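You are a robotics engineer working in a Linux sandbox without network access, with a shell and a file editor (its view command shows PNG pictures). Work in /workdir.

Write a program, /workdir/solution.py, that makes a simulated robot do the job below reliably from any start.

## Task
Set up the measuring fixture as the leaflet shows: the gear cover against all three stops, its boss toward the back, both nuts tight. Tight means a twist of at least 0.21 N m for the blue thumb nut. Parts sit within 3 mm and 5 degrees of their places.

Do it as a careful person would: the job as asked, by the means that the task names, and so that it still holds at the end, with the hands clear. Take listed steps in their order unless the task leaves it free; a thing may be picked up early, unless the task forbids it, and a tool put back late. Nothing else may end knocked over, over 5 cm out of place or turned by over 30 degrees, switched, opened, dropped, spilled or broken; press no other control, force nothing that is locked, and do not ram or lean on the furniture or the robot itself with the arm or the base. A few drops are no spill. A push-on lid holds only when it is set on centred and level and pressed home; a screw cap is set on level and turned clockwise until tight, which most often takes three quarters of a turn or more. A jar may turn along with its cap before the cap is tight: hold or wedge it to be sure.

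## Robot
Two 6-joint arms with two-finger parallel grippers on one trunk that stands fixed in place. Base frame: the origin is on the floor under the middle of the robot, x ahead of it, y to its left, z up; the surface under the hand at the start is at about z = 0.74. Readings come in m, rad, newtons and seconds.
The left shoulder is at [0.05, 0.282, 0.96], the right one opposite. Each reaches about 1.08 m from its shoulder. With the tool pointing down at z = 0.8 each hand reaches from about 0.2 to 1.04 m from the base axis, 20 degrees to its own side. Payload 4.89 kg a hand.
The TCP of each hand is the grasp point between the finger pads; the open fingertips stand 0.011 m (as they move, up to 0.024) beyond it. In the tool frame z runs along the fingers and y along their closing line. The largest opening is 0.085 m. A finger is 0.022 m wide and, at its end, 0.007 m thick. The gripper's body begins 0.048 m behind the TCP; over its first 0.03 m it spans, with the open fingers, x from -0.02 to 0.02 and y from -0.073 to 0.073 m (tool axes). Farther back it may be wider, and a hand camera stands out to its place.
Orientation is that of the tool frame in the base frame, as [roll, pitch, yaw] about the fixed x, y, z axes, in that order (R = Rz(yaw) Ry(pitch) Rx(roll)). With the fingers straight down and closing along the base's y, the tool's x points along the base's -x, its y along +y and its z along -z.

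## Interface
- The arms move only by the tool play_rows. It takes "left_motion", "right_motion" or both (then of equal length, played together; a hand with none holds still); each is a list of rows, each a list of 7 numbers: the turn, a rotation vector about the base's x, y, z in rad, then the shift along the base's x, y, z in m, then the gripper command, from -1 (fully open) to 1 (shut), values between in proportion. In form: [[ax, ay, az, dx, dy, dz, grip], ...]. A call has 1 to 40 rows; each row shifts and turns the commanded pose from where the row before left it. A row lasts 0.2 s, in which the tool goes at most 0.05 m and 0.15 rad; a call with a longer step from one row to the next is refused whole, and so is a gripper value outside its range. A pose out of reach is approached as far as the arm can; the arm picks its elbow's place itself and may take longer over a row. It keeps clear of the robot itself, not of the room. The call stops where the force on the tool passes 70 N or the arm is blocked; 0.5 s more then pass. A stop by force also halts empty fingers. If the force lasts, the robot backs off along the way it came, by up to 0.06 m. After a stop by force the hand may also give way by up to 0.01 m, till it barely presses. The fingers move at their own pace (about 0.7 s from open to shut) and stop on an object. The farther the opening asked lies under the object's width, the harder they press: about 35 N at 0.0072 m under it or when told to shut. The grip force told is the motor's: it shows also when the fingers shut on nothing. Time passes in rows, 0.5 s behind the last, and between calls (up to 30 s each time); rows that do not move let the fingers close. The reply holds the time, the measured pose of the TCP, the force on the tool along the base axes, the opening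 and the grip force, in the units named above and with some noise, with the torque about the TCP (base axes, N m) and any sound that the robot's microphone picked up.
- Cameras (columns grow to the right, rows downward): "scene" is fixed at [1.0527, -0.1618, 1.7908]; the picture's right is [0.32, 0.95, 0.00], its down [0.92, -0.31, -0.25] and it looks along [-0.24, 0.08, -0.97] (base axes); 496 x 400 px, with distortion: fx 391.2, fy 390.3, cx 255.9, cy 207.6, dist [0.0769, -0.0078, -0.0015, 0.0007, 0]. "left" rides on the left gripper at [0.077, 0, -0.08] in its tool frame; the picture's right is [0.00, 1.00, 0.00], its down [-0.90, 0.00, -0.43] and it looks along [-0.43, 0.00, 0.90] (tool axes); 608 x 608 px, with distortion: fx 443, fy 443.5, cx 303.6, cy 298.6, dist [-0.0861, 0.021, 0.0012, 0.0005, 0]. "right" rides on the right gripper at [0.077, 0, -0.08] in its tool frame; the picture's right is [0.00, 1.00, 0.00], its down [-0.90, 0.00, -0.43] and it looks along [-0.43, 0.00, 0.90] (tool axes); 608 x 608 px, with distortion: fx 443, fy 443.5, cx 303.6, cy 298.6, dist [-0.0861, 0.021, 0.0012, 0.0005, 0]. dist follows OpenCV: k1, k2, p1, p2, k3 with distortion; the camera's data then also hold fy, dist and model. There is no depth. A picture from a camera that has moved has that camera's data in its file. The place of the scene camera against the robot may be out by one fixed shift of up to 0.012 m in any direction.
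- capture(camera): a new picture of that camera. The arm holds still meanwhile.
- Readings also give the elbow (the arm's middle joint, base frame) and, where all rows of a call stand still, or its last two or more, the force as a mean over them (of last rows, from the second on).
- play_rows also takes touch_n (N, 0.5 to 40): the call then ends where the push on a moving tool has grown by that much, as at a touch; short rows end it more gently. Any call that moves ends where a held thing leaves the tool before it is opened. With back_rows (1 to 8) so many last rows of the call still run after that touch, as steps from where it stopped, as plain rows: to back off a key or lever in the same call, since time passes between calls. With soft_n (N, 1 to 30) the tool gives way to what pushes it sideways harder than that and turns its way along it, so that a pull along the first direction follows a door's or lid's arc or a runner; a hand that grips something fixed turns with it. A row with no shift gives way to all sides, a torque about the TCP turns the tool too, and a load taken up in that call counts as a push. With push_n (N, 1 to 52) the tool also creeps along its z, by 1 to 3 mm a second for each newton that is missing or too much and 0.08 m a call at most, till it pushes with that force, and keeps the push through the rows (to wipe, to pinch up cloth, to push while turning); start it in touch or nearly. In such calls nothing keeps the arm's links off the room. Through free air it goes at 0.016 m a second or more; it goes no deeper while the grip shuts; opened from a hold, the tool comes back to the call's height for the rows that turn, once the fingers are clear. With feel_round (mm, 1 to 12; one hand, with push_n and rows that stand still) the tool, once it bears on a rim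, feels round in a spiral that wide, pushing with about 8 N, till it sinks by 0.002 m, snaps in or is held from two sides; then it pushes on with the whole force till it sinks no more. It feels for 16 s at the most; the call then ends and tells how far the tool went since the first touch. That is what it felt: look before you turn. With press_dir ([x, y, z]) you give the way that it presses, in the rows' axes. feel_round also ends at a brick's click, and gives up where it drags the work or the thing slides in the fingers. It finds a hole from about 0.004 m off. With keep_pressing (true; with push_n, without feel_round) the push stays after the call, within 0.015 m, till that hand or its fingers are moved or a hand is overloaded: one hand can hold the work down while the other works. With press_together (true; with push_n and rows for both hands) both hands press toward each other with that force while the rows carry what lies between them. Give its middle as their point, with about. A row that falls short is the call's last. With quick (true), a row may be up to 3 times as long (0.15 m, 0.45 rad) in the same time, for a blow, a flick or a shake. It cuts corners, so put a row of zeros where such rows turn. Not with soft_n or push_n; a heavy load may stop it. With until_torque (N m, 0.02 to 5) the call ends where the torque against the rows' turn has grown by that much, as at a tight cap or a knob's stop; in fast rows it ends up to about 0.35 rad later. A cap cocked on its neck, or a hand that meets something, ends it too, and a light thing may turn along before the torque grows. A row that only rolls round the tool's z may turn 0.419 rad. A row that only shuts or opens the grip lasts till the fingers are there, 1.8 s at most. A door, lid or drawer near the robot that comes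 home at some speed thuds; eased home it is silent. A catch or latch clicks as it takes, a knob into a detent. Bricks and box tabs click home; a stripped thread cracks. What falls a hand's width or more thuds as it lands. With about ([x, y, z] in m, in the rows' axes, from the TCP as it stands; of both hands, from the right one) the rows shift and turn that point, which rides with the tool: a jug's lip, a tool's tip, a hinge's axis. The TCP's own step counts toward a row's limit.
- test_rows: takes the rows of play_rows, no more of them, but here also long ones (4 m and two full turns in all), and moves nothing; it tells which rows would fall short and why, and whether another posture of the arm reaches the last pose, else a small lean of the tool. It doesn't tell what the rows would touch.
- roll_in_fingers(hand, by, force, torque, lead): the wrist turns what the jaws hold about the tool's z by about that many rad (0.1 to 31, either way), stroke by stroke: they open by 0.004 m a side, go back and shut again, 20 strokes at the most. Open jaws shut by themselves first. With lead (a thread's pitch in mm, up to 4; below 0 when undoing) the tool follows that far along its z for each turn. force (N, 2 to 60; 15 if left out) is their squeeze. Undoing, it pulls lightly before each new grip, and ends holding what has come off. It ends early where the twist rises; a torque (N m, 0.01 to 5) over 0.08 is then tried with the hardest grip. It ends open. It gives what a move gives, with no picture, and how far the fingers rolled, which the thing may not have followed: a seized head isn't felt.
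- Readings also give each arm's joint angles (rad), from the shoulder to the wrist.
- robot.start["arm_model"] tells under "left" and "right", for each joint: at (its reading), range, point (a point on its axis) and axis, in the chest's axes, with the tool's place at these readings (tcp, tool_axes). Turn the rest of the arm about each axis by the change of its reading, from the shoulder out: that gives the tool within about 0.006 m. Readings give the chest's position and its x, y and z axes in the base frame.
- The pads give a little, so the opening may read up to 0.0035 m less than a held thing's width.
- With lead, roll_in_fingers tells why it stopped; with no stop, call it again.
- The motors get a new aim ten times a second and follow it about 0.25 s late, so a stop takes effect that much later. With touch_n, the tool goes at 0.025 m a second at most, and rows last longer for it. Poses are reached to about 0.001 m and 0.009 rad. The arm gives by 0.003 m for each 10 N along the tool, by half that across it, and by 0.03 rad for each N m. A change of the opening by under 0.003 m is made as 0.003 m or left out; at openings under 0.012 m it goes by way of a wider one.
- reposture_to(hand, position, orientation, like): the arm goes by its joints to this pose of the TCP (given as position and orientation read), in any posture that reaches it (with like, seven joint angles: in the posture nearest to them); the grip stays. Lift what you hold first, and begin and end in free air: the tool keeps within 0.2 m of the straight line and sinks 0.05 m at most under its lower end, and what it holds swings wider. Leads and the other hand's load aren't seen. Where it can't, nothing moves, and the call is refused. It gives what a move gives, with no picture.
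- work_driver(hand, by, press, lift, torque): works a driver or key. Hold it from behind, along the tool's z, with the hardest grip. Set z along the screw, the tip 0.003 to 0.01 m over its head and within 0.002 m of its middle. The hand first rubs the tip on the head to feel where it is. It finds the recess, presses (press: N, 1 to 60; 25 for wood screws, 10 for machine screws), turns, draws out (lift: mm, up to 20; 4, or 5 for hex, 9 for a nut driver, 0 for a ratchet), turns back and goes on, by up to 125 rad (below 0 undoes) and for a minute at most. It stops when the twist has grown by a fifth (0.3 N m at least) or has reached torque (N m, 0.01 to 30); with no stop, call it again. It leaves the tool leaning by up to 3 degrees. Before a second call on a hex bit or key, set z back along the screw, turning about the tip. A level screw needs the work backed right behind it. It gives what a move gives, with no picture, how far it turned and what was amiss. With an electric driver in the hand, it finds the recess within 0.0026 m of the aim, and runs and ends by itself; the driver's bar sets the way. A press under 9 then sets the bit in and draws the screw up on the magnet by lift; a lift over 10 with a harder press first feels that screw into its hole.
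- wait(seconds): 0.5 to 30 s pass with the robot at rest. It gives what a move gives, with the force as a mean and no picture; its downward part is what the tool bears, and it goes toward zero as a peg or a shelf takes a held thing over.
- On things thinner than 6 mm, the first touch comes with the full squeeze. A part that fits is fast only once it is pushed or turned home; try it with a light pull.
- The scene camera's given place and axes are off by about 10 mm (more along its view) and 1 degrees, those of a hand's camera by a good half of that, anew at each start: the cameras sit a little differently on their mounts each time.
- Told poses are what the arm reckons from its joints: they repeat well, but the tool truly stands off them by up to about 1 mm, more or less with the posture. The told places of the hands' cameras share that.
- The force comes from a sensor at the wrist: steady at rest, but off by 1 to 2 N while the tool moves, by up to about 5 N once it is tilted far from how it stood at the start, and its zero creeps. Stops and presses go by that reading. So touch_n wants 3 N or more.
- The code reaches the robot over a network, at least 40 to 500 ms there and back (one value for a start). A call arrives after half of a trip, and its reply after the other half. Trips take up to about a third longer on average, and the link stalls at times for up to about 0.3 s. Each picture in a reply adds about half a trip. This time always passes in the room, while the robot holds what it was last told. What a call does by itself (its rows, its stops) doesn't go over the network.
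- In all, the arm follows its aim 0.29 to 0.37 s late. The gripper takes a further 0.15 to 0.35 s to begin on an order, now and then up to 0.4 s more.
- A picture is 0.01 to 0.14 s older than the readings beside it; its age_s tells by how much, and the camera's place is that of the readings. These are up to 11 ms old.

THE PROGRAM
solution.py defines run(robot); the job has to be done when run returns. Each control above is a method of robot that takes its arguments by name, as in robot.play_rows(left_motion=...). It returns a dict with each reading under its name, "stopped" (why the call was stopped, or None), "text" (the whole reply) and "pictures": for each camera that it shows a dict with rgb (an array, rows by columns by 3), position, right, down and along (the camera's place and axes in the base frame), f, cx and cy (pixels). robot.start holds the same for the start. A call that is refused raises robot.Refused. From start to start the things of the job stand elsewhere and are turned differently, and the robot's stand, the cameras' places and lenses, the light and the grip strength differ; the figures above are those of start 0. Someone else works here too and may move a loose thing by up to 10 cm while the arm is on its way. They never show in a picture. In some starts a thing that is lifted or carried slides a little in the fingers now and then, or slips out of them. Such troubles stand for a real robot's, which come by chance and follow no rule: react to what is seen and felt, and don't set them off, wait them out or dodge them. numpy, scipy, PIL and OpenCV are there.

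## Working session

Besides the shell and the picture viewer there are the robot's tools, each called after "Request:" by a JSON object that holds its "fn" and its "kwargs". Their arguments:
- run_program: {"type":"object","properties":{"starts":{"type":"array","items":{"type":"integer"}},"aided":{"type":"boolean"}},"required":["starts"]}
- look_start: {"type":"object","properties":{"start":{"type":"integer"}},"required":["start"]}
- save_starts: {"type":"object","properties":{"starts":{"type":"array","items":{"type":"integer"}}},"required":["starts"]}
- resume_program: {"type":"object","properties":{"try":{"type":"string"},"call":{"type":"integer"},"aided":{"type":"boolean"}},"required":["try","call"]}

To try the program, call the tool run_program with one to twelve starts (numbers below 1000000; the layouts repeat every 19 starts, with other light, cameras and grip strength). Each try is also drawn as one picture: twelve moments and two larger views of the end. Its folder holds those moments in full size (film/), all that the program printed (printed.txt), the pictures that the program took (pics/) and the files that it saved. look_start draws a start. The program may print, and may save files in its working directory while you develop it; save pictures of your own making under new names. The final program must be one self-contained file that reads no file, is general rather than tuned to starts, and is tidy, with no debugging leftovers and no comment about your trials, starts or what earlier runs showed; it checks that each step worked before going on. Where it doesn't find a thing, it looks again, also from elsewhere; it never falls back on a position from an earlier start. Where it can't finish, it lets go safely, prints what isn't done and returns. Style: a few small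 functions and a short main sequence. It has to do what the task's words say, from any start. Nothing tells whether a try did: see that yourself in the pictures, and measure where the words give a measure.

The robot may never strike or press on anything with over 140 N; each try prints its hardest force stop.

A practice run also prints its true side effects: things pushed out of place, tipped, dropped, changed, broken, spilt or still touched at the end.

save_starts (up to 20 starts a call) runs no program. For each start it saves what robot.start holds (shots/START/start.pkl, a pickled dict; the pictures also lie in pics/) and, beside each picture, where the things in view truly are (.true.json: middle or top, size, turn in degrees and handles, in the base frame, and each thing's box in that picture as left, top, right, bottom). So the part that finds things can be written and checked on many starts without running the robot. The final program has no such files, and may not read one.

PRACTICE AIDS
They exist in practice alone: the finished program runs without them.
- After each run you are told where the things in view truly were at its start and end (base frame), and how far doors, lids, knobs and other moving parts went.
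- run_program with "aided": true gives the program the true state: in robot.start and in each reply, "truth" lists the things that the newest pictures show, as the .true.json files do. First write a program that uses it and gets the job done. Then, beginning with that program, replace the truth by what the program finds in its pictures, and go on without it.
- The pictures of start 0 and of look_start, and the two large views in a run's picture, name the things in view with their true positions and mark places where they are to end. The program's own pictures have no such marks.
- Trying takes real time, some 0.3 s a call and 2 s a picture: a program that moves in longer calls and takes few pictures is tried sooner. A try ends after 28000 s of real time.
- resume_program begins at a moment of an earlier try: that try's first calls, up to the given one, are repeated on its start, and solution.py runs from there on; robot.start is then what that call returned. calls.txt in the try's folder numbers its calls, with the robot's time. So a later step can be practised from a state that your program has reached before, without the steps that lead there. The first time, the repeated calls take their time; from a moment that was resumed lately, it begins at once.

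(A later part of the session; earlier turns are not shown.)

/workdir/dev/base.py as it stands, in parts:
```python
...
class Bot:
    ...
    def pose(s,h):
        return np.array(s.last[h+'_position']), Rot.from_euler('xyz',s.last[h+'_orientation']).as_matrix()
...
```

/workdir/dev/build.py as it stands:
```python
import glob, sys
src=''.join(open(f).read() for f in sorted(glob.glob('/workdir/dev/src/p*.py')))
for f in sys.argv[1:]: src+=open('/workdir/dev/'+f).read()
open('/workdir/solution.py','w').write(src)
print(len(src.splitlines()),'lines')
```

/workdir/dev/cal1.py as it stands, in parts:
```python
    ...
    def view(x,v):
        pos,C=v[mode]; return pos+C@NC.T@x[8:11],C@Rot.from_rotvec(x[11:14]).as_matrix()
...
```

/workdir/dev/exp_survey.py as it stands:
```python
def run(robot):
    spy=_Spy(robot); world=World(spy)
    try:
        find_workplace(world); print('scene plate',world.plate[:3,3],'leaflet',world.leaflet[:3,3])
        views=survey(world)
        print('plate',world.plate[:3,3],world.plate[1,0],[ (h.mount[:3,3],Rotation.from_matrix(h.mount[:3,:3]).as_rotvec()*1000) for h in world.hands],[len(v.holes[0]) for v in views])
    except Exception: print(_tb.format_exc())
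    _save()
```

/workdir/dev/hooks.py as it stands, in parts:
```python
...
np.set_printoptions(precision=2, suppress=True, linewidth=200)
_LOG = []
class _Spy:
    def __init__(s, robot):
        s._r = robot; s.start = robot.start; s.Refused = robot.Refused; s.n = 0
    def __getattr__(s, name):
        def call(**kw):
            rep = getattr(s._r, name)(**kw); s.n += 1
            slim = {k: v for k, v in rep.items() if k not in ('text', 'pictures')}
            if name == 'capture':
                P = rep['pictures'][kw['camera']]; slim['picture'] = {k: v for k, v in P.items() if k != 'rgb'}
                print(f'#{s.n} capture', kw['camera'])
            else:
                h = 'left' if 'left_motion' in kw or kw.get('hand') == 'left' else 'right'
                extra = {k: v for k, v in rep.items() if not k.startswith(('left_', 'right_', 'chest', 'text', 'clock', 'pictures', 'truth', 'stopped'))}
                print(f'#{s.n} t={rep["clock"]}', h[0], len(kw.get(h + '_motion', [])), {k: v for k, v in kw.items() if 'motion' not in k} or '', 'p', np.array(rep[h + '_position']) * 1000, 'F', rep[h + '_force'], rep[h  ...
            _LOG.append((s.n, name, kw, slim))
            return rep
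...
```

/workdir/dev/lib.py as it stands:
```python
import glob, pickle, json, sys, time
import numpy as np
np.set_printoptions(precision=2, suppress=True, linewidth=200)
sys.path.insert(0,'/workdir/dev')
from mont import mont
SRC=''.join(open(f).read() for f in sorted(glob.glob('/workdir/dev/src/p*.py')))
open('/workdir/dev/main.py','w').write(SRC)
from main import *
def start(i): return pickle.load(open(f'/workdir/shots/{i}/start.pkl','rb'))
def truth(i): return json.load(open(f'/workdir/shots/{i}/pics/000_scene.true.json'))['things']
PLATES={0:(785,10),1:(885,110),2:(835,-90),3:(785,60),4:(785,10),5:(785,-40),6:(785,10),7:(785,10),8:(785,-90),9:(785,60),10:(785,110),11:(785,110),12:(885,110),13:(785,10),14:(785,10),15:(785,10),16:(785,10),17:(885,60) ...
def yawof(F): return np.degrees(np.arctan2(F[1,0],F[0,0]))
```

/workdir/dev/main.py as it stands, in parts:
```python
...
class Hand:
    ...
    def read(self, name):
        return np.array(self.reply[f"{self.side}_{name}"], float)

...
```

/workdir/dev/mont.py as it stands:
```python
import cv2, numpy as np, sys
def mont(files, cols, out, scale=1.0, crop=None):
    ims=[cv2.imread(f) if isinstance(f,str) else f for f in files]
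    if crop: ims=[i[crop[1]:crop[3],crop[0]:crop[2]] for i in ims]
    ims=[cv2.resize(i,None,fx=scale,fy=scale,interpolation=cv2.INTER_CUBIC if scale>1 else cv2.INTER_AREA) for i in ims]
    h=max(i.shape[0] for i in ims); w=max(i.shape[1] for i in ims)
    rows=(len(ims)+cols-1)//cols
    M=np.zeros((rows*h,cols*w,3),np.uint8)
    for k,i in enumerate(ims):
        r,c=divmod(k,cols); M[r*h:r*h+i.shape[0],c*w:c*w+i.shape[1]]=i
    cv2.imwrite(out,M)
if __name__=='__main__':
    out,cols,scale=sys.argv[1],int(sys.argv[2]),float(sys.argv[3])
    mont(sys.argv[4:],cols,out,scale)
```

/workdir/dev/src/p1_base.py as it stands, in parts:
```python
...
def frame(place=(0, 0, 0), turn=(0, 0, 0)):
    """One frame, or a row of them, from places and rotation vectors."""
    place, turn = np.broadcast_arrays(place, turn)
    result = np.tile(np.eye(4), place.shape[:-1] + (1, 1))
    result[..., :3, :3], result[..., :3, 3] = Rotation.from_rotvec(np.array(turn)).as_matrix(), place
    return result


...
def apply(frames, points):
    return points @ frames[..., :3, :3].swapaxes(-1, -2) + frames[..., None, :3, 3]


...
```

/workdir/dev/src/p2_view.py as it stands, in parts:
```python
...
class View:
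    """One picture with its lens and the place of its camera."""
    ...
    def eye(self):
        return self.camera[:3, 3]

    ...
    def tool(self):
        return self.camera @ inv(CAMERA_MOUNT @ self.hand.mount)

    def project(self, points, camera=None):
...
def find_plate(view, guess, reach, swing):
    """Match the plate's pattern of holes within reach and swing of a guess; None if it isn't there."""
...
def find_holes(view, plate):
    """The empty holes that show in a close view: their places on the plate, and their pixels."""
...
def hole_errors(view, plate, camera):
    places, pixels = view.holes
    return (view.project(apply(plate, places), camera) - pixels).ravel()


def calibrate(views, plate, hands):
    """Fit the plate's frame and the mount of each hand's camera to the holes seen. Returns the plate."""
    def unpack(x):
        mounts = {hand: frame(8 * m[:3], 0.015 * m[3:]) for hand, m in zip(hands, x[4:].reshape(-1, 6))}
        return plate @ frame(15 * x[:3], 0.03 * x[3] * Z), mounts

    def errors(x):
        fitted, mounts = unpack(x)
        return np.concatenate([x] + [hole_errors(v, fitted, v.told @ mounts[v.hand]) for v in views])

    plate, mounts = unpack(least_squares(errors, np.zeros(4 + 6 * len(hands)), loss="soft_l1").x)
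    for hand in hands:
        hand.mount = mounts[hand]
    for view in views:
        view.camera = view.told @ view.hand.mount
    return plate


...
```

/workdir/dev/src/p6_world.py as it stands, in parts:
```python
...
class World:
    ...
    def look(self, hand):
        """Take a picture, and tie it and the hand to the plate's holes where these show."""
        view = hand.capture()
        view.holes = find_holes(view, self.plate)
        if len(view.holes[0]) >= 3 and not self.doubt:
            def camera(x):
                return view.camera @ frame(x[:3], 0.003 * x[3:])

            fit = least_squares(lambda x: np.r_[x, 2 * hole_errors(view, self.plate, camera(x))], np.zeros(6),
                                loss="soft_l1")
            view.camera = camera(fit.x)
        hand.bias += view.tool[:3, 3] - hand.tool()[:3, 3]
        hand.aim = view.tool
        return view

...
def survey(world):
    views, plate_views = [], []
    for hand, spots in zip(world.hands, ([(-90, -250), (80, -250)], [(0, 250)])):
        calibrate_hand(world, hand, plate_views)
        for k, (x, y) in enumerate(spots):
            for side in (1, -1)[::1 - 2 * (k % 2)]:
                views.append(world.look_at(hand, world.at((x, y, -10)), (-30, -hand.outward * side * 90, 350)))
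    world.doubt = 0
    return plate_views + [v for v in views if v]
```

Request:
{"fn": "run_program", "kwargs": {"starts": [0,1,3,12]}}

```text
start 0: the program ran to its end; ended at 55 s after 32 calls; force stops 0; side effects: none; picture: runs/009_start0/film.png
truly, at the start (base frame, m): short rest peg middle [0.761, -0.361, 0.755], turned 142.0 degrees; short rest peg middle [0.608, -0.198, 0.755], turned 67.0 degrees; short rest peg middle [0.65, -0.281, 0.763], turned -46.0 degrees; tall stop peg middle [0.739, -0.285, 0.769], turned -171.0 degrees; tall stop peg middle [0.698, -0.331, 0.769], turned -122.0 degrees; tall stop peg middle [0.655, -0.048, 0.769], turned -164.0 degrees; gear cover middle [0.71, 0.295, 0.762], turned -40.0 degrees; strap clamp middle [0.945, -0.362, 0.752], turned 100.0 degrees; strap clamp middle [0.907, -0.206, 0.756], turned -100.0 degrees; blue thumb nut middle [0.832, 0.206, 0.756], turned -167.0 degrees; blue thumb nut middle [0.855, 0.28, 0.756], turned 90.0 degrees; fixture leaflet middle [0.515, 0.08, 0.873], turned 90.0 degrees; grid plate middle [0.785, 0.01, 0.786], turned 90.0 degrees; fixture kit board middle [0.785, 0.01, 0.759], turned 90.0 degrees
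truly, at the end (base frame, m): short rest peg middle [0.761, -0.361, 0.755], turned 142.0 degrees; short rest peg middle [0.608, -0.198, 0.755], turned 67.0 degrees; short rest peg middle [0.65, -0.281, 0.763], turned -46.0 degrees; tall stop peg middle [0.739, -0.285, 0.769], turned -171.0 degrees; tall stop peg middle [0.698, -0.331, 0.769], turned -122.0 degrees; tall stop peg middle [0.655, -0.048, 0.769], turned -164.0 degrees; gear cover middle [0.71, 0.295, 0.762], turned -40.0 degrees; strap clamp middle [0.945, -0.362, 0.752], turned 100.0 degrees; strap clamp middle [0.907, -0.206, 0.756], turned -100.0 degrees; blue thumb nut middle [0.832, 0.206, 0.756], turned -167.0 degrees; blue thumb nut middle [0.855, 0.28, 0.756], turned 90.0 degrees; fixture leaflet middle [0.515, 0.08, 0.873], turned 90.0 degrees; grid plate middle [0.785, 0.01, 0.786], turned 90.0 degrees; fixture kit board middle [0.785, 0.01, 0.759], turned 90.0 degrees
.236, -0.873]}
#7 capture right
#8 t=16.2 r 8  p [797.3  30.3 907.1] F [-0.3, 0.4, -0.3] [-0.07, -0.04, 0.01] w 85.1  {"right joints allow a turn about the tool's z of": [5.585, -0.349]}
#9 capture right
#10 t=20.5 r 16  p [730.2  64.3 876.7] F [-0.8, 1.2, -0.4] [-0.17, -0.08, 0.04] w 85.1  {"right joints allow a turn about the tool's z of": [4.189, -1.745]}
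#11 capture right
#12 t=22.9 r 7  p [ 669.3 -143.1  992.4] F [-0.7, 1.9, -1.7] [-0.39, -0.1, 0.05] w 85.1  {"right joints allow a turn about the tool's z of": [4.189, -1.92]}
#13 capture right
#14 t=25.6 r 9  p [ 685.9 -272.2 1011.9] F [-0.7, 0.5, -0.7] [-0.11, -0.09, 0.02] w 85.1  {"right joints allow a turn about the tool's z of": [4.014, -1.92]}
#15 capture right
#16 t=27.6 r 5  p [ 847.7 -270.4 1010.7] F [-1.0, 0.4, -0.4] [-0.08, -0.13, 0.04] w 85.1  {"right joints allow a turn about the tool's z of": [4.363, -1.571]}
#17 capture right
#18 t=30.3 r 9  p [ 831.  -144.5  993.3] F [-0.7, 1.0, -1.1] [-0.23, -0.12, 0.05] w 85.1  {"right joints allow a turn about the tool's z of": [4.538, -1.396]}
#19 capture right
#20 t=35.2 r 20  p [ 558.5 -530.5 1120.2] F [0.0, 0.2, -0.2] [-0.03, 0.01, 0.01] w 85.1  {"right joints allow a turn about the tool's z of": [3.491, -2.443]}
#21 t=38.8 l 14  p [742.9  -3.9 997.4] F [-0.3, -0.2, 0.2] [0.03, -0.01, -0.01] w 85.1  {"left joints allow a turn about the tool's z of": [2.443, -3.491]}
#22 capture left
#23 t=43.1 l 16  p [756.7 -51.1 888.6] F [1.0, -0.7, 0.8] [-0.01, 0.14, 0.16] w 85.1  {"left joints allow a turn about the tool's z of": [0.873, -5.061]}
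#24 capture left
#25 t=45.8 l 8  p [798.9  20.  906.1] F [0.4, -0.5, -0.1] [0.07, 0.04, 0.0] w 85.1  {"left joints allow a turn about the tool's z of": [0.349, -5.585]}
#26 capture left
#27 t=49.5 l 13  p [737.3  -1.3 889.9] F [1.7, -0.5, -0.1] [0.06, 0.2, 0.13] w 85.1  {"left joints allow a turn about the tool's z of": [1.745, -4.189]}
#28 capture left
#29 t=51.8 l 6  p [754.4 162.2 993.5] F [-0.1, -1.3, 0.2] [0.09, -0.03, 0.04] w 85.1  {"left joints allow a turn about the tool's z of": [1.745, -4.189]}
#30 capture left
#31 t=54.5 l 9  p [ 771.   292.6 1010.5] F [0.1, -0.5, 0.7] [0.05, 0.01, 0.0] w 85.1  {"left joints allow a turn about the tool's z of": [1.92, -4.189]}
#32 capture left
plate [784.63  10.9  764.01] 0.025068981597723066 [(array([-6.65,  3.72,  3.49]), array([  0.22,  -4.99, -28.87])), (array([ 2.15, -0.99,  3.77]), array([ -9.42,   7.89, -25.9 ]))] [26, 25, 25, 23, 26, 25, 25, 24, 6, 19, 20, 6, 0, 0]

start 1: the program ran to its end; ended at 53 s after 32 calls; force stops 0; side effects: none; picture: runs/009_start1/film.png
truly, at the start (base frame, m): short rest peg middle [0.779, -0.259, 0.755], turned -37.0 degrees; short rest peg middle [0.838, -0.034, 0.763], turned -34.0 degrees; short rest peg middle [0.71, -0.17, 0.755], turned 130.0 degrees; tall stop peg middle [0.83, -0.199, 0.76], turned -138.0 degrees; tall stop peg middle [0.714, -0.12, 0.761], turned -167.0 degrees; tall stop peg middle [0.91, -0.087, 0.756], turned 91.0 degrees; gear cover middle [0.809, 0.408, 0.762], turned 29.0 degrees; strap clamp middle [1.023, -0.174, 0.756], turned -143.0 degrees; strap clamp middle [1.008, -0.081, 0.756], turned -151.0 degrees; blue thumb nut middle [0.955, 0.3, 0.756], turned 90.0 degrees; blue thumb nut middle [0.955, 0.38, 0.756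], turned 90.0 degrees; fixture leaflet middle [0.615, 0.18, 0.873], turned 90.0 degrees
truly, at the end (base frame, m): short rest peg middle [0.779, -0.259, 0.755], turned -37.0 degrees; short rest peg middle [0.838, -0.034, 0.763], turned -34.0 degrees; short rest peg middle [0.71, -0.17, 0.755], turned 130.0 degrees; tall stop peg middle [0.83, -0.199, 0.76], turned -138.0 degrees; tall stop peg middle [0.714, -0.12, 0.761], turned -167.0 degrees; tall stop peg middle [0.91, -0.087, 0.756], turned 91.0 degrees; gear cover middle [0.809, 0.408, 0.762], turned 29.0 degrees; strap clamp middle [1.023, -0.174, 0.756], turned -143.0 degrees; strap clamp middle [1.008, -0.081, 0.756], turned -151.0 degrees; blue thumb nut middle [0.955, 0.3, 0.756], turned 90.0 degrees; blue thumb nut middle [0.955, 0.38, 0.756], turned 90.0 degrees; fixture leaflet middle [0.615, 0.18, 0.873], turned 90.0 degrees; grid plate middle [0.885, 0.11, 0.786], turned 90.0 degrees; fixture kit board middle [0.885, 0.11, 0.759], turned 90.0 degrees
0.873]}
#7 capture right
#8 t=15.3 r 5  p [848.6 100.4 888.3] F [0.6, 1.1, -0.6] [-0.11, 0.06, -0.05] w 85.2  {"right joints allow a turn about the tool's z of": [5.585, -0.349]}
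#9 capture right
#10 t=20.1 r 19  p [757.  105.3 929.3] F [-0.1, 2.1, -0.4] [-0.24, 0.04, -0.08] w 85.2  {"right joints allow a turn about the tool's z of": [3.316, -2.618]}
#11 capture right
#12 t=22.2 r 6  p [ 731.5  -77.  1011.5] F [0.4, 0.4, -0.5] [-0.11, 0.08, 0.06] w 85.2  {"right joints allow a turn about the tool's z of": [3.142, -2.793]}
#13 capture right
#14 t=25.2 r 10  p [ 774.7 -216.  1014. ] F [-0.2, -0.7, 0.8] [0.05, -0.12, -0.08] w 85.2  {"right joints allow a turn about the tool's z of": [3.142, -2.793]}
#15 capture right
#16 t=26.9 r 4  p [ 860.2 -245.7 1032. ] F [0.4, 0.0, 0.3] [-0.01, 0.02, -0.05] w 85.2  {"right joints allow a turn about the tool's z of": [3.142, -2.793]}
#17 capture right
#18 t=29.6 r 9  p [ 810.  -100.7 1033.9] F [0.6, 0.9, -0.6] [-0.13, 0.11, 0.01] w 85.2  {"right joints allow a turn about the tool's z of": [3.142, -2.793]}
#19 capture right
#20 t=33.0 r 12  p [ 560.3 -530.  1119.1] F [0.2, 0.0, 0.4] [-0.02, 0.04, 0.01] w 85.2  {"right joints allow a turn about the tool's z of": [3.491, -2.443]}
#21 t=36.2 l 12  p [ 812.3  110.8 1009.9] F [1.1, 0.5, 0.0] [-0.09, 0.17, 0.03] w 85.2  {"left joints allow a turn about the tool's z of": [2.618, -3.491]}
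#22 capture left
#23 t=40.4 l 16  p [874.2 104.4 906.1] F [-0.6, -0.3, 0.0] [0.03, -0.08, 0.02] w 85.2  {"left joints allow a turn about the tool's z of": [4.189, -1.745]}
#24 capture left
#25 t=44.2 l 14  p [901.2 147.8 903.6] F [-1.2, -0.6, -0.3] [0.07, -0.16, 0.08] w 85.2  {"left joints allow a turn about the tool's z of": [5.76, -0.349]}
#26 capture left
#27 t=48.0 l 14  p [854.5 165.9 886.4] F [-1.3, -0.3, -0.8] [-0.02, -0.18, 0.12] w 85.2  {"left joints allow a turn about the tool's z of": [4.014, -1.92]}
#28 capture left
#29 t=50.4 l 7  p [ 866.3  330.1 1011.1] F [-0.7, -0.3, -0.2] [0.04, -0.09, 0.02] w 85.2  {"left joints allow a turn about the tool's z of": [4.363, -1.745]}
#30 capture left
#31 t=52.8 l 7  p [859.  458.2 993.3] F [-1.9, -1.3, -0.8] [0.05, -0.25, 0.21] w 85.2  {"left joints allow a turn about the tool's z of": [4.189, -1.745]}
#32 capture left
plate [884.67 109.7  763.94] 0.0031688568408159636 [(array([ 2.94, -0.59, -2.32]), array([ 8.63,  2.86, -5.61])), (array([ 0.87, -3.12,  8.16]), array([-4.75,  2.75, -1.78]))] [24, 25, 24, 25, 24, 26, 26, 23, 13, 19, 24, 11, 7, 18]

start 3: the program ran to its end; ended at 57 s after 32 calls; force stops 0; side effects: none; picture: runs/009_start3/film.png
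truly, at the start (base frame, m): short rest peg middle [0.666, -0.277, 0.756], turned 140.0 degrees; short rest peg middle [0.74, 0.202, 0.763], turned -29.0 degrees; short rest peg middle [0.661, -0.181, 0.763], turned 102.0 degrees; tall stop peg middle [0.749, -0.298, 0.769], turned -26.0 degrees; tall stop peg middle [0.68, -0.314, 0.761], turned 166.0 degrees; tall stop peg middle [0.69, 0.064, 0.769], turned 69.0 degrees; gear cover middle [0.686, 0.376, 0.762], turned -135.0 degrees; strap clamp middle [0.845, -0.1, 0.768], turned 15.0 degrees; strap clamp middle [0.974, -0.153, 0.751], turned -92.0 degrees; blue thumb nut middle [0.855, 0.25, 0.756], turned 90.0 degrees; blue thumb nut middle [0.855, 0.33, 0.756], turned 90.0 degrees; fixture leaflet middle [0.515, 0.13, 0.873], turned 90.0 degrees; grid plate middle [0.785, 0.06, 0.786], turned 90.0 degrees; fixture kit board middle [0.785, 0.06, 0.759], turned 90.0 degrees
truly, at the end (base frame, m): short rest peg middle [0.666, -0.277, 0.756], turned 140.0 degrees; short rest peg middle [0.74, 0.202, 0.763], turned -29.0 degrees; short rest peg middle [0.661, -0.181, 0.763], turned 102.0 degrees; tall stop peg middle [0.749, -0.298, 0.769], turned -26.0 degrees; tall stop peg middle [0.68, -0.314, 0.761], turned 166.0 degrees; tall stop peg middle [0.69, 0.064, 0.769], turned 69.0 degrees; gear cover middle [0.686, 0.376, 0.762], turned -135.0 degrees; strap clamp middle [0.845, -0.1, 0.768], turned 15.0 degrees; strap clamp middle [0.974, -0.153, 0.751], turned -92.0 degrees; blue thumb nut middle [0.855, 0.25, 0.756], turned 90.0 degrees; blue thumb nut middle [0.855, 0.33, 0.756], turned 90.0 degrees; grid plate middle [0.785, 0.06, 0.786], turned 90.0 degrees; fixture leaflet middle [0.515, 0.13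, 0.873], turned 90.0 degrees; fixture kit board middle [0.785, 0.06, 0.759], turned 90.0 degrees
bout the tool's z of": [4.887, -1.047]}
#7 capture right
#8 t=18.8 r 10  p [799.6  69.7 897.7] F [-0.3, -0.1, 0.3] [0.0, -0.06, 0.0] w 85.3  {"right joints allow a turn about the tool's z of": [5.934, -0.175]}
#9 capture right
#10 t=23.0 r 16  p [730.3 113.4 875.2] F [-1.7, 0.1, 0.7] [0.05, -0.15, 0.16] w 85.3  {"right joints allow a turn about the tool's z of": [4.189, -1.745]}
#11 capture right
#12 t=25.5 r 7  p [671.5 -93.4 993.2] F [-1.5, 0.7, 0.9] [0.02, -0.15, 0.13] w 85.3  {"right joints allow a turn about the tool's z of": [4.014, -1.92]}
#13 capture right
#14 t=28.2 r 9  p [ 688.1 -224.1 1011.5] F [-0.4, 0.8, 0.2] [-0.1, -0.07, 0.0] w 85.3  {"right joints allow a turn about the tool's z of": [4.014, -1.92]}
#15 capture right
#16 t=30.2 r 5  p [ 848.7 -220.3 1011. ] F [-0.3, 0.1, 0.4] [-0.03, -0.06, 0.02] w 85.3  {"right joints allow a turn about the tool's z of": [4.363, -1.745]}
#17 capture right
#18 t=32.9 r 9  p [832.7 -95.1 992.7] F [-1.0, 0.4, 0.7] [0.03, -0.1, 0.1] w 85.3  {"right joints allow a turn about the tool's z of": [4.538, -1.396]}
#19 capture right
#20 t=37.9 r 20  p [ 560.2 -528.9 1120.2] F [0.0, -0.1, 0.3] [0.01, 0.0, -0.01] w 85.3  {"right joints allow a turn about the tool's z of": [3.491, -2.443]}
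#21 t=41.3 l 13  p [742.9  42.4 997.9] F [0.1, -0.1, -0.2] [0.04, 0.03, 0.02] w 85.3  {"left joints allow a turn about the tool's z of": [2.443, -3.491]}
#22 capture left
#23 t=45.6 l 16  p [754.4  -4.3 888.7] F [-0.2, 0.4, -0.5] [0.02, 0.0, -0.02] w 85.3  {"left joints allow a turn about the tool's z of": [0.873, -5.061]}
#24 capture left
#25 t=48.3 l 8  p [797.   70.4 907.8] F [-1.1, -0.1, 0.5] [0.02, -0.14, 0.0] w 85.3  {"left joints allow a turn about the tool's z of": [0.349, -5.585]}
#26 capture left
#27 t=52.0 l 13  p [733.3  47.6 890.1] F [0.5, 0.6, -0.5] [0.0, 0.07, 0.0] w 85.3  {"left joints allow a turn about the tool's z of": [1.745, -4.189]}
#28 capture left
#29 t=54.3 l 6  p [759.1 212.  994.1] F [0.6, -0.7, -1.0] [0.19, 0.08, 0.07] w 85.3  {"left joints allow a turn about the tool's z of": [1.745, -4.363]}
#30 capture left
#31 t=57.0 l 9  p [ 776.   341.2 1011.6] F [0.0, -0.2, 0.1] [0.0, 0.01, 0.02] w 85.3  {"left joints allow a turn about the tool's z of": [1.745, -4.189]}
#32 capture left
plate [785.76  58.63 764.73] 0.000930426949166671 [(array([ -6.8 ,  -7.7 , -10.84]), array([ 4.77, -0.62,  2.57])), (array([-2.98, -2.02, -0.11]), array([18.95,  2.54, -4.16]))] [24, 25, 24, 23, 26, 25, 26, 24, 5, 18, 18, 5, 7, 22]

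start 12: the program ran to its end; ended at 61 s after 32 calls; force stops 0; side effects: none; picture: runs/009_start12/film.png
truly, at the start (base frame, m): short rest peg middle [0.76, -0.246, 0.763], turned 117.0 degrees; short rest peg middle [0.754, 0.123, 0.763], turned -167.0 degrees; short rest peg middle [0.721, -0.141, 0.755], turned 88.0 degrees; tall stop peg middle [0.84, -0.231, 0.769], turned 52.0 degrees; tall stop peg middle [0.73, -0.201, 0.769], turned 96.0 degrees; tall stop peg middle [0.741, 0.075, 0.769], turned -112.0 degrees; gear cover middle [0.778, 0.423, 0.762], turned -124.0 degrees; strap clamp middle [1.002, -0.283, 0.751], turned 14.0 degrees; strap clamp middle [1.07, -0.057, 0.753], turned -28.0 degrees; blue thumb nut middle [0.955, 0.3, 0.756], turned 90.0 degrees; blue thumb nut middle [0.955, 0.38, 0.756], turned 90.0 degrees; fixture leaflet middle [0.605, 0.204, 0.873], turned 90.0 degrees
truly, at the end (base frame, m): short rest peg middle [0.76, -0.246, 0.763], turned 117.0 degrees; short rest peg middle [0.754, 0.123, 0.763], turned -167.0 degrees; short rest peg middle [0.721, -0.141, 0.755], turned 88.0 degrees; tall stop peg middle [0.84, -0.231, 0.769], turned 52.0 degrees; tall stop peg middle [0.73, -0.201, 0.769], turned 96.0 degrees; tall stop peg middle [0.741, 0.075, 0.769], turned -112.0 degrees; gear cover middle [0.778, 0.423, 0.762], turned -124.0 degrees; strap clamp middle [1.002, -0.283, 0.751], turned 14.0 degrees; strap clamp middle [1.07, -0.057, 0.753], turned -28.0 degrees; blue thumb nut middle [0.955, 0.3, 0.756], turned 90.0 degrees; blue thumb nut middle [0.955, 0.38, 0.756], turned 90.0 degrees; fixture leaflet middle [0.605, 0.204, 0.873], turned 90.0 degrees; grid plate middle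 [0.885, 0.11, 0.786], turned 90.0 degrees; fixture kit board middle [0.885, 0.11, 0.759], turned 90.0 degrees
 -0.873]}
#7 capture right
#8 t=17.9 r 5  p [846.1  99.2 891.9] F [-0.8, 1.2, -1.4] [-0.16, -0.17, -0.02] w 85.2  {"right joints allow a turn about the tool's z of": [5.585, -0.349]}
#9 capture right
#10 t=23.5 r 22  p [749.9 111.1 923.6] F [-0.9, 0.9, -0.8] [-0.16, -0.14, 0.03] w 85.2  {"right joints allow a turn about the tool's z of": [3.491, -2.443]}
#11 capture right
#12 t=26.5 r 9  p [748.2 -54.4 997.7] F [-0.7, 0.3, -1.3] [-0.14, -0.09, 0.07] w 85.2  {"right joints allow a turn about the tool's z of": [3.665, -2.269]}
#13 capture right
#14 t=29.2 r 8  p [ 795.5 -176.4 1010.4] F [0.2, -0.2, -0.8] [0.02, 0.07, -0.01] w 85.2  {"right joints allow a turn about the tool's z of": [3.84, -2.269]}
#15 capture right
#16 t=31.5 r 6  p [ 882.  -195.9 1023.2] F [-1.4, -0.5, -1.1] [0.02, -0.19, 0.05] w 85.2  {"right joints allow a turn about the tool's z of": [4.014, -1.92]}
#17 capture right
#18 t=34.8 r 7  p [ 830.1  -73.4 1005.3] F [-1.0, 0.2, -0.5] [-0.07, -0.09, 0.08] w 85.2  {"right joints allow a turn about the tool's z of": [4.189, -1.92]}
#19 capture right
#20 t=40.1 r 17  p [ 561.  -529.4 1121. ] F [1.0, 0.0, -0.9] [0.0, 0.18, 0.0] w 85.2  {"right joints allow a turn about the tool's z of": [3.491, -2.443]}
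#21 t=43.4 l 12  p [ 812.6  109.6 1008.4] F [-0.6, 0.4, -0.1] [-0.09, -0.08, -0.03] w 85.2  {"left joints allow a turn about the tool's z of": [2.618, -3.491]}
#22 capture left
#23 t=47.8 l 16  p [874.8 104.7 905. ] F [-1.4, -0.8, 0.0] [0.12, -0.2, 0.01] w 85.2  {"left joints allow a turn about the tool's z of": [4.189, -1.745]}
#24 capture left
#25 t=51.9 l 14  p [901.9 147.7 901.1] F [-2.1, -0.7, -0.5] [0.08, -0.28, 0.09] w 85.2  {"left joints allow a turn about the tool's z of": [5.76, -0.349]}
#26 capture left
#27 t=55.9 l 14  p [853.6 164.6 885. ] F [-3.7, -1.4, 0.4] [0.22, -0.43, 0.3] w 85.2  {"left joints allow a turn about the tool's z of": [4.189, -1.92]}
#28 capture left
#29 t=58.5 l 7  p [ 867.2  329.7 1011.2] F [-0.9, -1.0, 0.5] [0.18, -0.13, 0.02] w 85.2  {"left joints allow a turn about the tool's z of": [4.363, -1.745]}
#30 capture left
#31 t=61.0 l 7  p [860.2 458.3 992.5] F [-3.8, -1.7, 0.3] [0.25, -0.41, 0.35] w 85.2  {"left joints allow a turn about the tool's z of": [4.189, -1.745]}
#32 capture left
plate [884.86 109.07 763.45] -0.0005578108948690862 [(array([ 3.03, -2.81,  3.99]), array([-7.  , -8.22, 18.18])), (array([-0.34, -0.78,  0.37]), array([ -1.07, -11.77,   3.87]))] [24, 25, 25, 25, 24, 25, 25, 23, 8, 22, 15, 9, 7, 18]
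```

```bash
cd /workdir; ls runs
```

```text
002_start3
003_start0
004_start0
005_start0
006_start0
007_start0
008_start0
009_start0
009_start1
009_start12
009_start3
```

```bash
cd /workdir/dev; cat >> lib.py <<'E'
import re, os
class H:
    def __init__(s,side): s.side=side; s.mount=np.eye(4); s.w=85
    def opening(s): return s.w
def load(run):
    """-> hands, scene views, hand views (with .n call number)"""
    d=f'/workdir/runs/{run}'; log=pickle.load(open(d+'/log.pkl','rb')); hs={k:H(k) for k in('right','left')}; S=[];V=[]; last=None
    for n,name,kw,rep in log:
        if name=='capture':
            c=kw['camera']; P=dict(rep['picture']); P['rgb']=cv2.imread(f'{d}/pics/{n:03d}_{c}.png')[...,::-1]
            v=View(P,hs.get(c)); v.n=n; v.P=P; v.last=last; v.state=rep.get('state'); (S if c=='scene' else V).append(v)
        else:
            last=rep
            for h in hs: hs[h].w=rep[h+'_grip_width']*1000
    return list(hs.values()),S,V
def rv(F): return Rotation.from_matrix(F[:3,:3]).as_rotvec()
E
cat > t_cal.py <<'E'
from lib import *
for i in (0,1,3,12):
    hs,S,V=load(f'009_start{i}'); P0=frame((*PLATES[i],764))
    for v in V:
        seen=find_plate(v,P0,30,0.05)
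        if seen is not None: v.holes=find_holes(v,seen)
    for name,W in (('plate',[V[k] for k in (0,1,2,3,8,9,10,11)]),('all',V)):
        P=calibrate(W,P0,hs)
        print(i,name,P[:3,3]-P0[:3,3],round(P[1,0]*1000,1),[(h.mount[:3,3],rv(h.mount)*1000) for h in hs])
        for v in W:
            e=hole_errors(v,P,v.camera).reshape(-1,2)
            if len(e) and i==0: print('     ',v.n,len(e),e.mean(0),e.std(0),v.P['age_s'],v.tool[:3,3]-np.array(v.last[v.hand.side+'_position'])*1000)
E
python3 t_cal.py; python3 mont.py a.png 5 0.62 ../runs/009_start12/pics/0{05,07,09,11,13,15,17,19,30,32}_*.png
```

```text
[ WARN:0@0.349] global loadsave.cpp:275 findDecoder imread_('/workdir/runs/009_start0/pics/007_right.png'): can't open/read file: check file path/integrity
Traceback (most recent call last):
  File "/workdir/dev/t_cal.py", line 3, in <module>
    hs,S,V=load(f'009_start{i}'); P0=frame((*PLATES[i],764))
           ~~~~^^^^^^^^^^^^^^^^^
  File "/workdir/dev/lib.py", line 22, in load
    c=kw['camera']; P=dict(rep['picture']); P['rgb']=cv2.imread(f'{d}/pics/{n:03d}_{c}.png')[...,::-1]
                                                     ~~~~~~~~~~~~~~~~~~~~~~~~~~~~~~~~~~~~~~~^^^^^^^^^^
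TypeError: 'NoneType' object is not subscriptable
[ WARN:0@0.007] global loadsave.cpp:275 findDecoder imread_('../runs/009_start12/pics/005_*.png'): can't open/read file: check file path/integrity
[ WARN:0@0.029] global loadsave.cpp:275 findDecoder imread_('../runs/009_start12/pics/011_*.png'): can't open/read file: check file path/integrity
[ WARN:0@0.029] global loadsave.cpp:275 findDecoder imread_('../runs/009_start12/pics/013_*.png'): can't open/read file: check file path/integrity
[ WARN:0@0.052] global loadsave.cpp:275 findDecoder imread_('../runs/009_start12/pics/019_*.png'): can't open/read file: check file path/integrity
[ WARN:0@0.052] global loadsave.cpp:275 findDecoder imread_('../runs/009_start12/pics/030_*.png'): can't open/read file: check file path/integrity
Traceback (most recent call last):
  File "/workdir/dev/mont.py", line 14, in <module>
    mont(sys.argv[4:],cols,out,scale)
    ~~~~^^^^^^^^^^^^^^^^^^^^^^^^^^^^^
  File "/workdir/dev/mont.py", line 5, in mont
    ims=[cv2.resize(i,None,fx=scale,fy=scale,interpolation=cv2.INTER_CUBIC if scale>1 else cv2.INTER_AREA) for i in ims]
         ~~~~~~~~~~^^^^^^^^^^^^^^^^^^^^^^^^^^^^^^^^^^^^^^^^^^^^^^^^^^^^^^^^^^^^^^^^^^^^^^^^^^^^^^^^^^^^^^^
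cv2.error: OpenCV(4.12.0) /io/opencv/modules/imgproc/src/resize.cpp:4208: error: (-215:Assertion failed) !ssize.empty() in function 'resize'
```

View /workdir/dev/a.png

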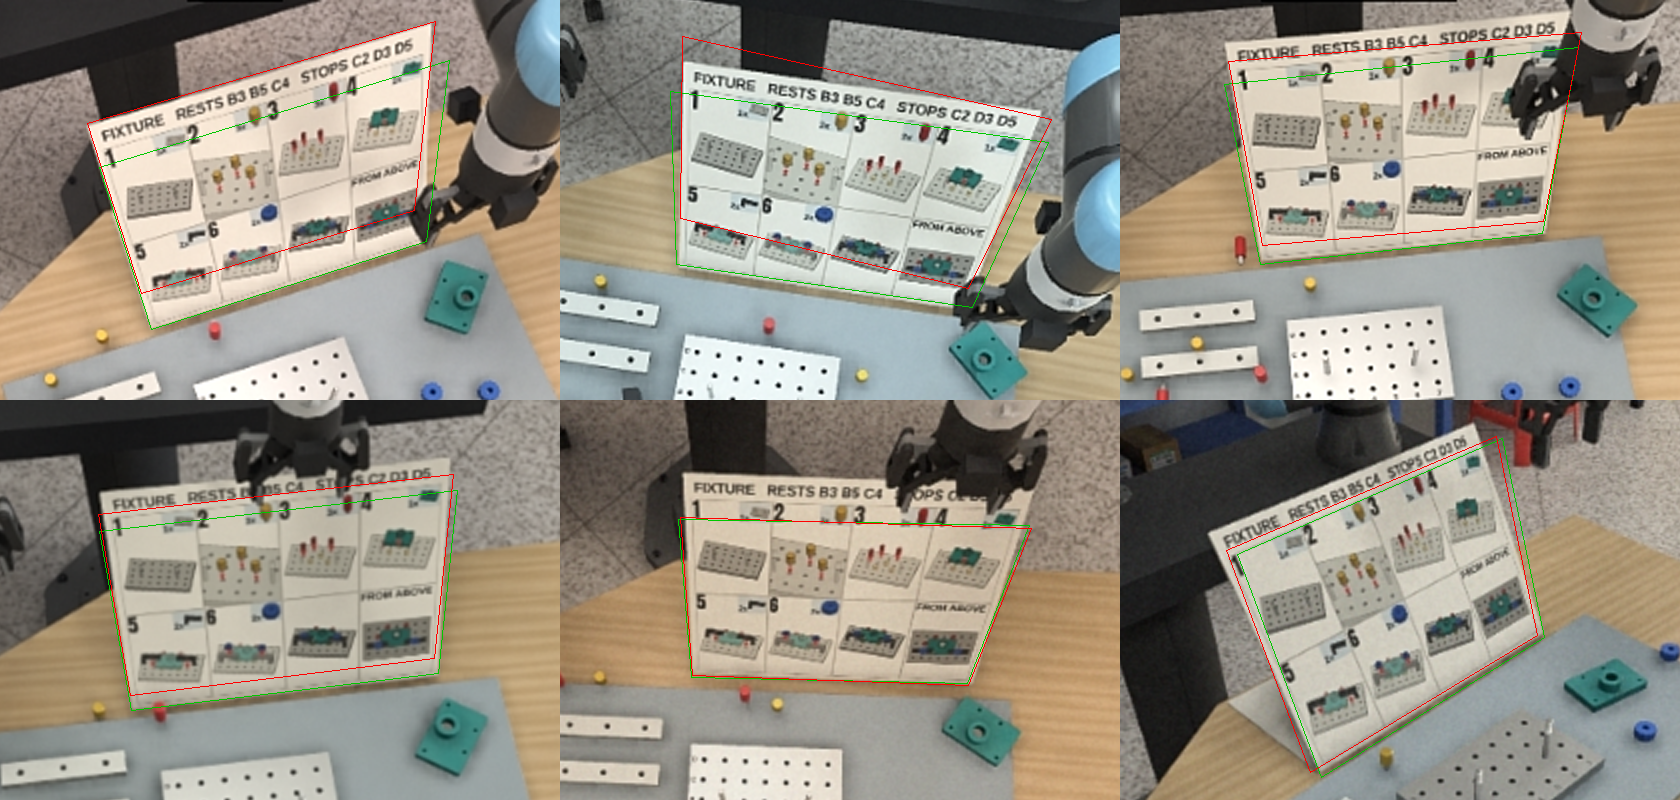

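```bash
cd /workdir; ls runs/009_start12/pics/*.png | xargs -n1 basename | tr '\n' ' '; echo; head -20 runs/009_start12/calls.txt | tr '\n' ';'; cd dev; python3 - <<'E'
s=open('lib.py').read()
s=s.replace("last=None\n","last=None\n    files=[f for f in sorted(glob.glob(d+'/pics/*.png'),key=lambda f:int(os.path.basename(f).split('_')[0])) if not os.path.basename(f).startswith('000')]\n    files=files[len(files)-sum(x[1]=='capture' for x in log):]\n")
s=s.replace("P['rgb']=cv2.imread(f'{d}/pics/{n:03d}_{c}.png')[...,::-1]","f=files.pop(0); assert c in f; P['rgb']=cv2.imread(f)[...,::-1]").replace("v.n=n;","v.n=n; v.file=f;")
open('lib.py','w').write(s)
E
python3 t_cal.py; python3 -c "
from lib import *
hs,S,V=load('009_start12'); mont([V[k].file for k in (0,1,2,3,4,5,6,7,12,13)],5,'a.png',0.62)"
```

```text
000_left.png 000_right.png 000_scene.png 004_scene.png 007_right.png 009_right.png 012_right.png 015_right.png 017_right.png 020_right.png 022_right.png 025_right.png 029_left.png 032_left.png 034_left.png 037_left.png 039_left.png 042_left.png 
1 3.1 s play_rows;2 5.4 s play_rows;3 5.6 s capture;4 11.1 s play_rows;5 11.2 s capture;6 15.7 s play_rows;7 15.9 s capture;8 17.9 s play_rows;9 18.0 s capture;10 23.5 s play_rows;11 23.7 s capture;12 26.5 s play_rows;13 26.7 s capture;14 29.2 s play_rows;15 29.4 s capture;16 31.5 s play_rows;17 31.7 s capture;18 34.8 s play_rows;19 35.0 s capture;20 40.1 s play_rows;0 plate [-0.37  0.9   0.01] 24.5 [(array([-6.67,  3.74,  3.49]), array([  0.34,  -4.93, -28.36])), (array([ 2.16, -0.98,  3.77]), array([ -9.42,   7.85, -25.38]))]
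      5 26 [ 0.07 -0.11] [0.09 0.25] 0.051 [ 0.85  1.26 -0.48]
      7 25 [-0.12  0.19] [0.19 0.12] 0.048 [ 0.6   1.05 -0.06]
      9 25 [-0.47  0.44] [0.19 0.23] 0.025 [ 0.59  1.09 -0.2 ]
      11 23 [ 0.6  -0.62] [0.27 0.25] 0.041 [ 0.7   1.07 -0.18]
      22 26 [0.19 0.17] [0.1  0.18] 0.044 [-1.38  0.92  0.63]
      24 25 [0.01 0.36] [0.29 0.16] 0.033 [-1.02  1.14  0.58]
      26 25 [-0.63 -1.08] [0.3  0.11] 0.039 [-1.25  1.01  0.36]
      28 24 [0.37 0.33] [0.24 0.56] 0.053 [-1.52  1.    0.65]
0 all [-0.24  0.88 -0.11] 1.0 [(array([-6.98,  3.85,  3.5 ]), array([ 2.15, -4.12, -4.19])), (array([ 2.67, -0.57,  4.08]), array([-8.05,  6.23, -2.23]))]
      5 26 [ 0.47 -0.55] [0.09 0.17] 0.051 [ 0.85  1.26 -0.48]
      7 25 [-0.19  0.39] [0.14 0.11] 0.048 [ 0.6   1.05 -0.06]
      9 25 [-0.61  0.45] [0.2  0.11] 0.025 [ 0.59  1.09 -0.2 ]
      11 23 [ 0.58 -0.62] [0.14 0.1 ] 0.041 [ 0.7   1.07 -0.18]
      15 19 [-0.08  0.17] [0.05 0.13] 0.041 [ 0.87  0.9  -0.09]
      17 20 [-0.17  0.07] [0.07 0.11] 0.046 [0.45 1.09 0.26]
      22 26 [0.28 0.47] [0.07 0.09] 0.044 [-1.38  0.92  0.63]
      24 25 [0.16 0.15] [0.19 0.17] 0.033 [-1.02  1.14  0.58]
      26 25 [-0.93 -1.32] [0.36 0.17] 0.039 [-1.25  1.01  0.36]
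      28 24 [0.28 0.51] [0.12 0.23] 0.053 [-1.52  1.    0.65]
      30 9 [ 0.23 -0.39] [0.14 0.18] 0.038 [-1.19  0.65  0.13]
      32 22 [-0.1  -0.04] [0.06 0.2 ] 0.037 [-1.06  0.92  0.31]
1 plate [-0.33 -0.3  -0.06] 3.1 [(array([ 2.94, -0.59, -2.32]), array([ 8.63,  2.85, -5.55])), (array([ 0.87, -3.12,  8.16]), array([-4.76,  2.74, -1.71]))]
1 all [-0.41 -0.24  0.15] 0.8 [(array([ 2.92, -0.63, -2.58]), array([ 8.06,  2.71, -2.5 ])), (array([ 1.28, -2.72,  7.93]), array([-3.45,  1.3 ,  0.01]))]
3 plate [ 0.76 -1.38  0.75] 0.9 [(array([ -6.8 ,  -7.69, -10.87]), array([ 4.76, -0.61,  2.75])), (array([-2.98, -2.02, -0.12]), array([18.93,  2.53, -4.1 ]))]
3 all [ 0.7  -1.46  0.74] -1.0 [(array([ -6.2 ,  -6.63, -10.7 ]), array([ 8.9 , -2.51,  4.16])), (array([-2.68, -2.22, -0.2 ]), array([17.84,  1.43, -2.4 ]))]
12 plate [-0.14 -0.93 -0.55] -0.5 [(array([ 3.03, -2.8 ,  3.98]), array([-6.99, -8.22, 18.17])), (array([-0.34, -0.78,  0.37]), array([ -1.08, -11.77,   3.86]))]
12 all [-0.09 -0.89 -0.69] -1.1 [(array([ 1.83, -2.76,  3.95]), array([-6.56, -3.83, 17.01])), (array([-0.67, -1.55,  0.69]), array([ -4.09, -10.51,   5.05]))]
```

View /workdir/dev/a.png

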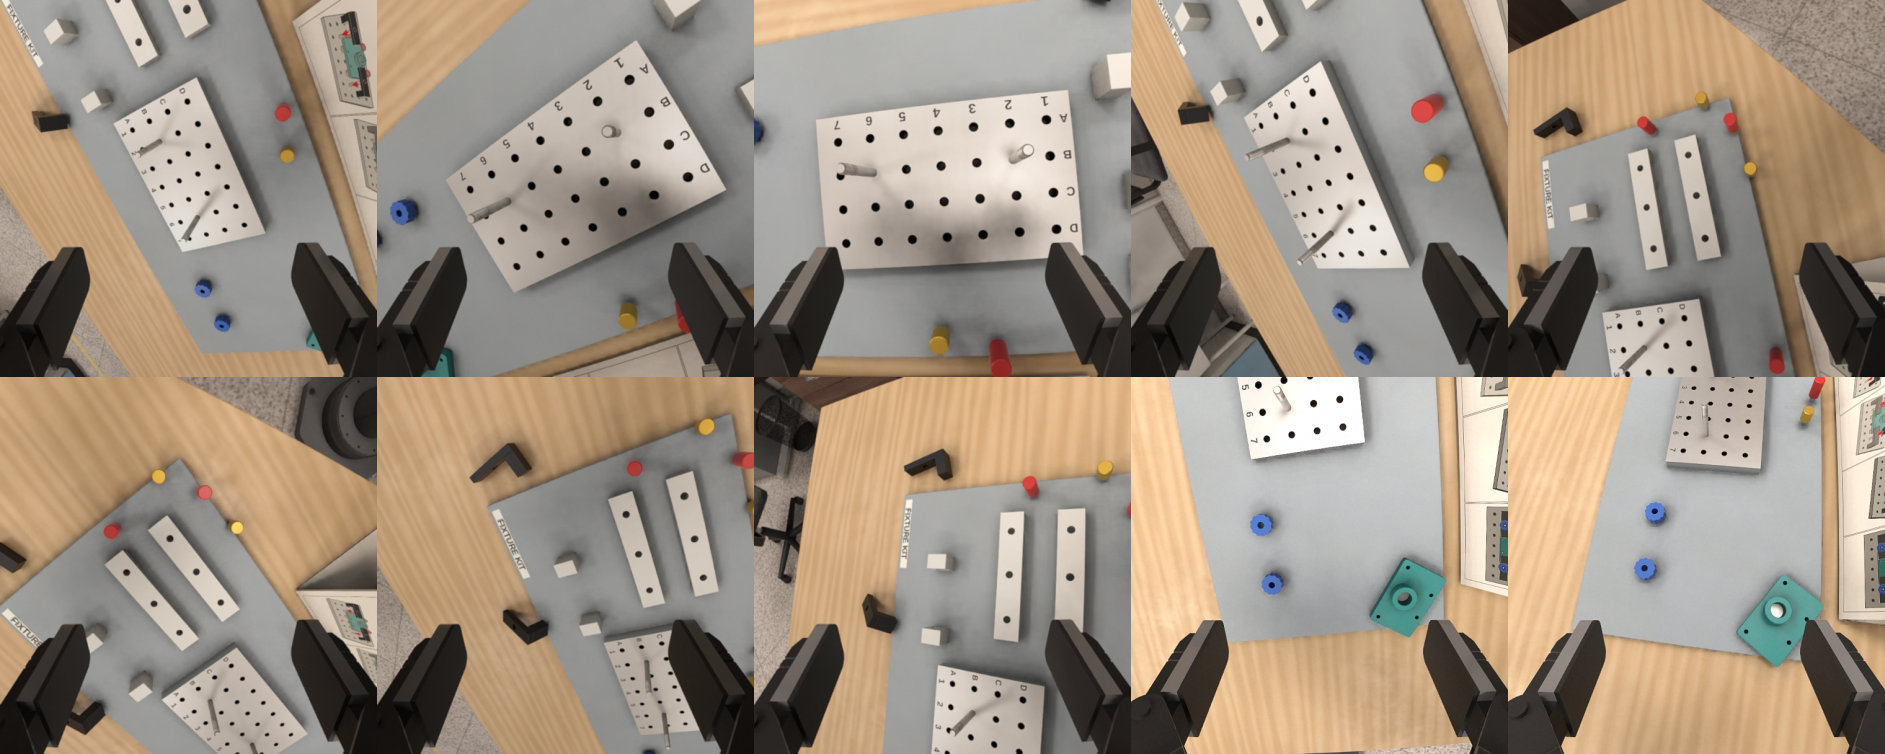

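```bash
cd /workdir/dev; python3 - <<'E'
s=open('src/p2_view.py').read()
s=s.replace('''        return np.concatenate([x] + [hole_errors(v, fitted, v.told @ mounts[v.hand]) for v in views])
''','''        misses = [hole_errors(v, fitted, v.told @ mounts[v.hand]) for v in views if len(v.holes[0])]
        return np.concatenate([x] + [3 * (m - 0.92 * m.mean(0)).ravel() for m in misses])
''').replace("    return (view.project(apply(plate, places), camera) - pixels).ravel()","    return view.project(apply(plate, places), camera) - pixels")
s=s.replace('''Returns the plate."""
    def unpack''','''Returns the plate.

    A miss common to all holes of one view counts little: the arm stands a little off its told pose.
    """
    def unpack''')
open('src/p2_view.py','w').write(s)
s=open('src/p6_world.py').read()
s=s.replace("2 * hole_errors(view, self.plate, camera(x))], np.zeros(6),\n                                loss","2 * hole_errors(view, self.plate, camera(x)).ravel()],\n                                np.zeros(6), loss")
s=s.replace("[(0, 250)]","[(-20, 270)]")
open('src/p6_world.py','w').write(s)
s=open('hooks.py').read()
s=s.replace("_LOG = []\n","_LOG = []\n_TRACE = open('trace.txt', 'w')\ndef dbg(*a):\n    print(*a, file=_TRACE, flush=True)\n").replace("print(f'#","dbg(f'#")
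s=s.replace("'truth', 'stopped'))}","'truth', 'stopped', 'right joints', 'left joints'))}")
open('hooks.py','w').write(s)
E
python3 t_cal.py | grep -v '^   '; sed -i "s/print('scene/dbg('scene/; s/print('plate/dbg('plate/" exp_survey.py; python3 build.py hooks.py exp_survey.py
```

```text
0 plate [-0.4   0.65 -0.18] -1.5 [(array([-6.46,  3.61,  3.65]), array([ 1.03, -4.82, -2.01])), (array([3.61, 0.81, 3.94]), array([-3.45,  2.5 ,  0.04]))]
0 all [-0.37  0.71 -0.11] 0.6 [(array([-6.54,  3.41,  3.59]), array([ 0.25, -4.95, -3.99])), (array([3.5 , 0.78, 3.88]), array([-3.65,  3.1 , -1.99]))]
1 plate [-0.37 -0.16 -0.12] 0.3 [(array([ 2.63, -0.61, -2.22]), array([ 8.35,  3.87, -2.63])), (array([ 1.73, -2.18,  8.15]), array([-1.25, -0.53,  0.97]))]
1 all [-0.43 -0.17  0.1 ] -0.6 [(array([ 2.72, -0.3 , -2.43]), array([ 9.21,  3.46, -1.94])), (array([ 1.85, -2.13,  7.95]), array([-1.29, -1.05,  1.81]))]
3 plate [ 0.42 -1.41  0.75] 2.0 [(array([ -5.74,  -5.75, -11.3 ]), array([11.63, -4.34,  0.69])), (array([-3.29, -2.82, -0.09]), array([15.3 ,  2.97, -4.96]))]
3 all [ 0.41 -1.45  0.72] -0.4 [(array([ -5.62,  -5.49, -11.28]), array([12.65, -4.42,  3.05])), (array([-3.28, -2.79, -0.06]), array([15.48,  2.92, -2.56]))]
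12 plate [-0.26 -0.49 -1.33] -1.3 [(array([-0.27, -2.02,  4.57]), array([-4.43,  3.67, 19.88])), (array([-1.11, -1.23,  1.13]), array([-3.1 , -8.18,  4.76]))]
12 all [-0.27 -0.44 -1.05] 0.2 [(array([-0.63, -2.27,  4.31]), array([-5.66,  5.13, 18.64])), (array([-1.21, -1.2 ,  0.89]), array([-3.67, -7.64,  3.31]))]
718 lines
```

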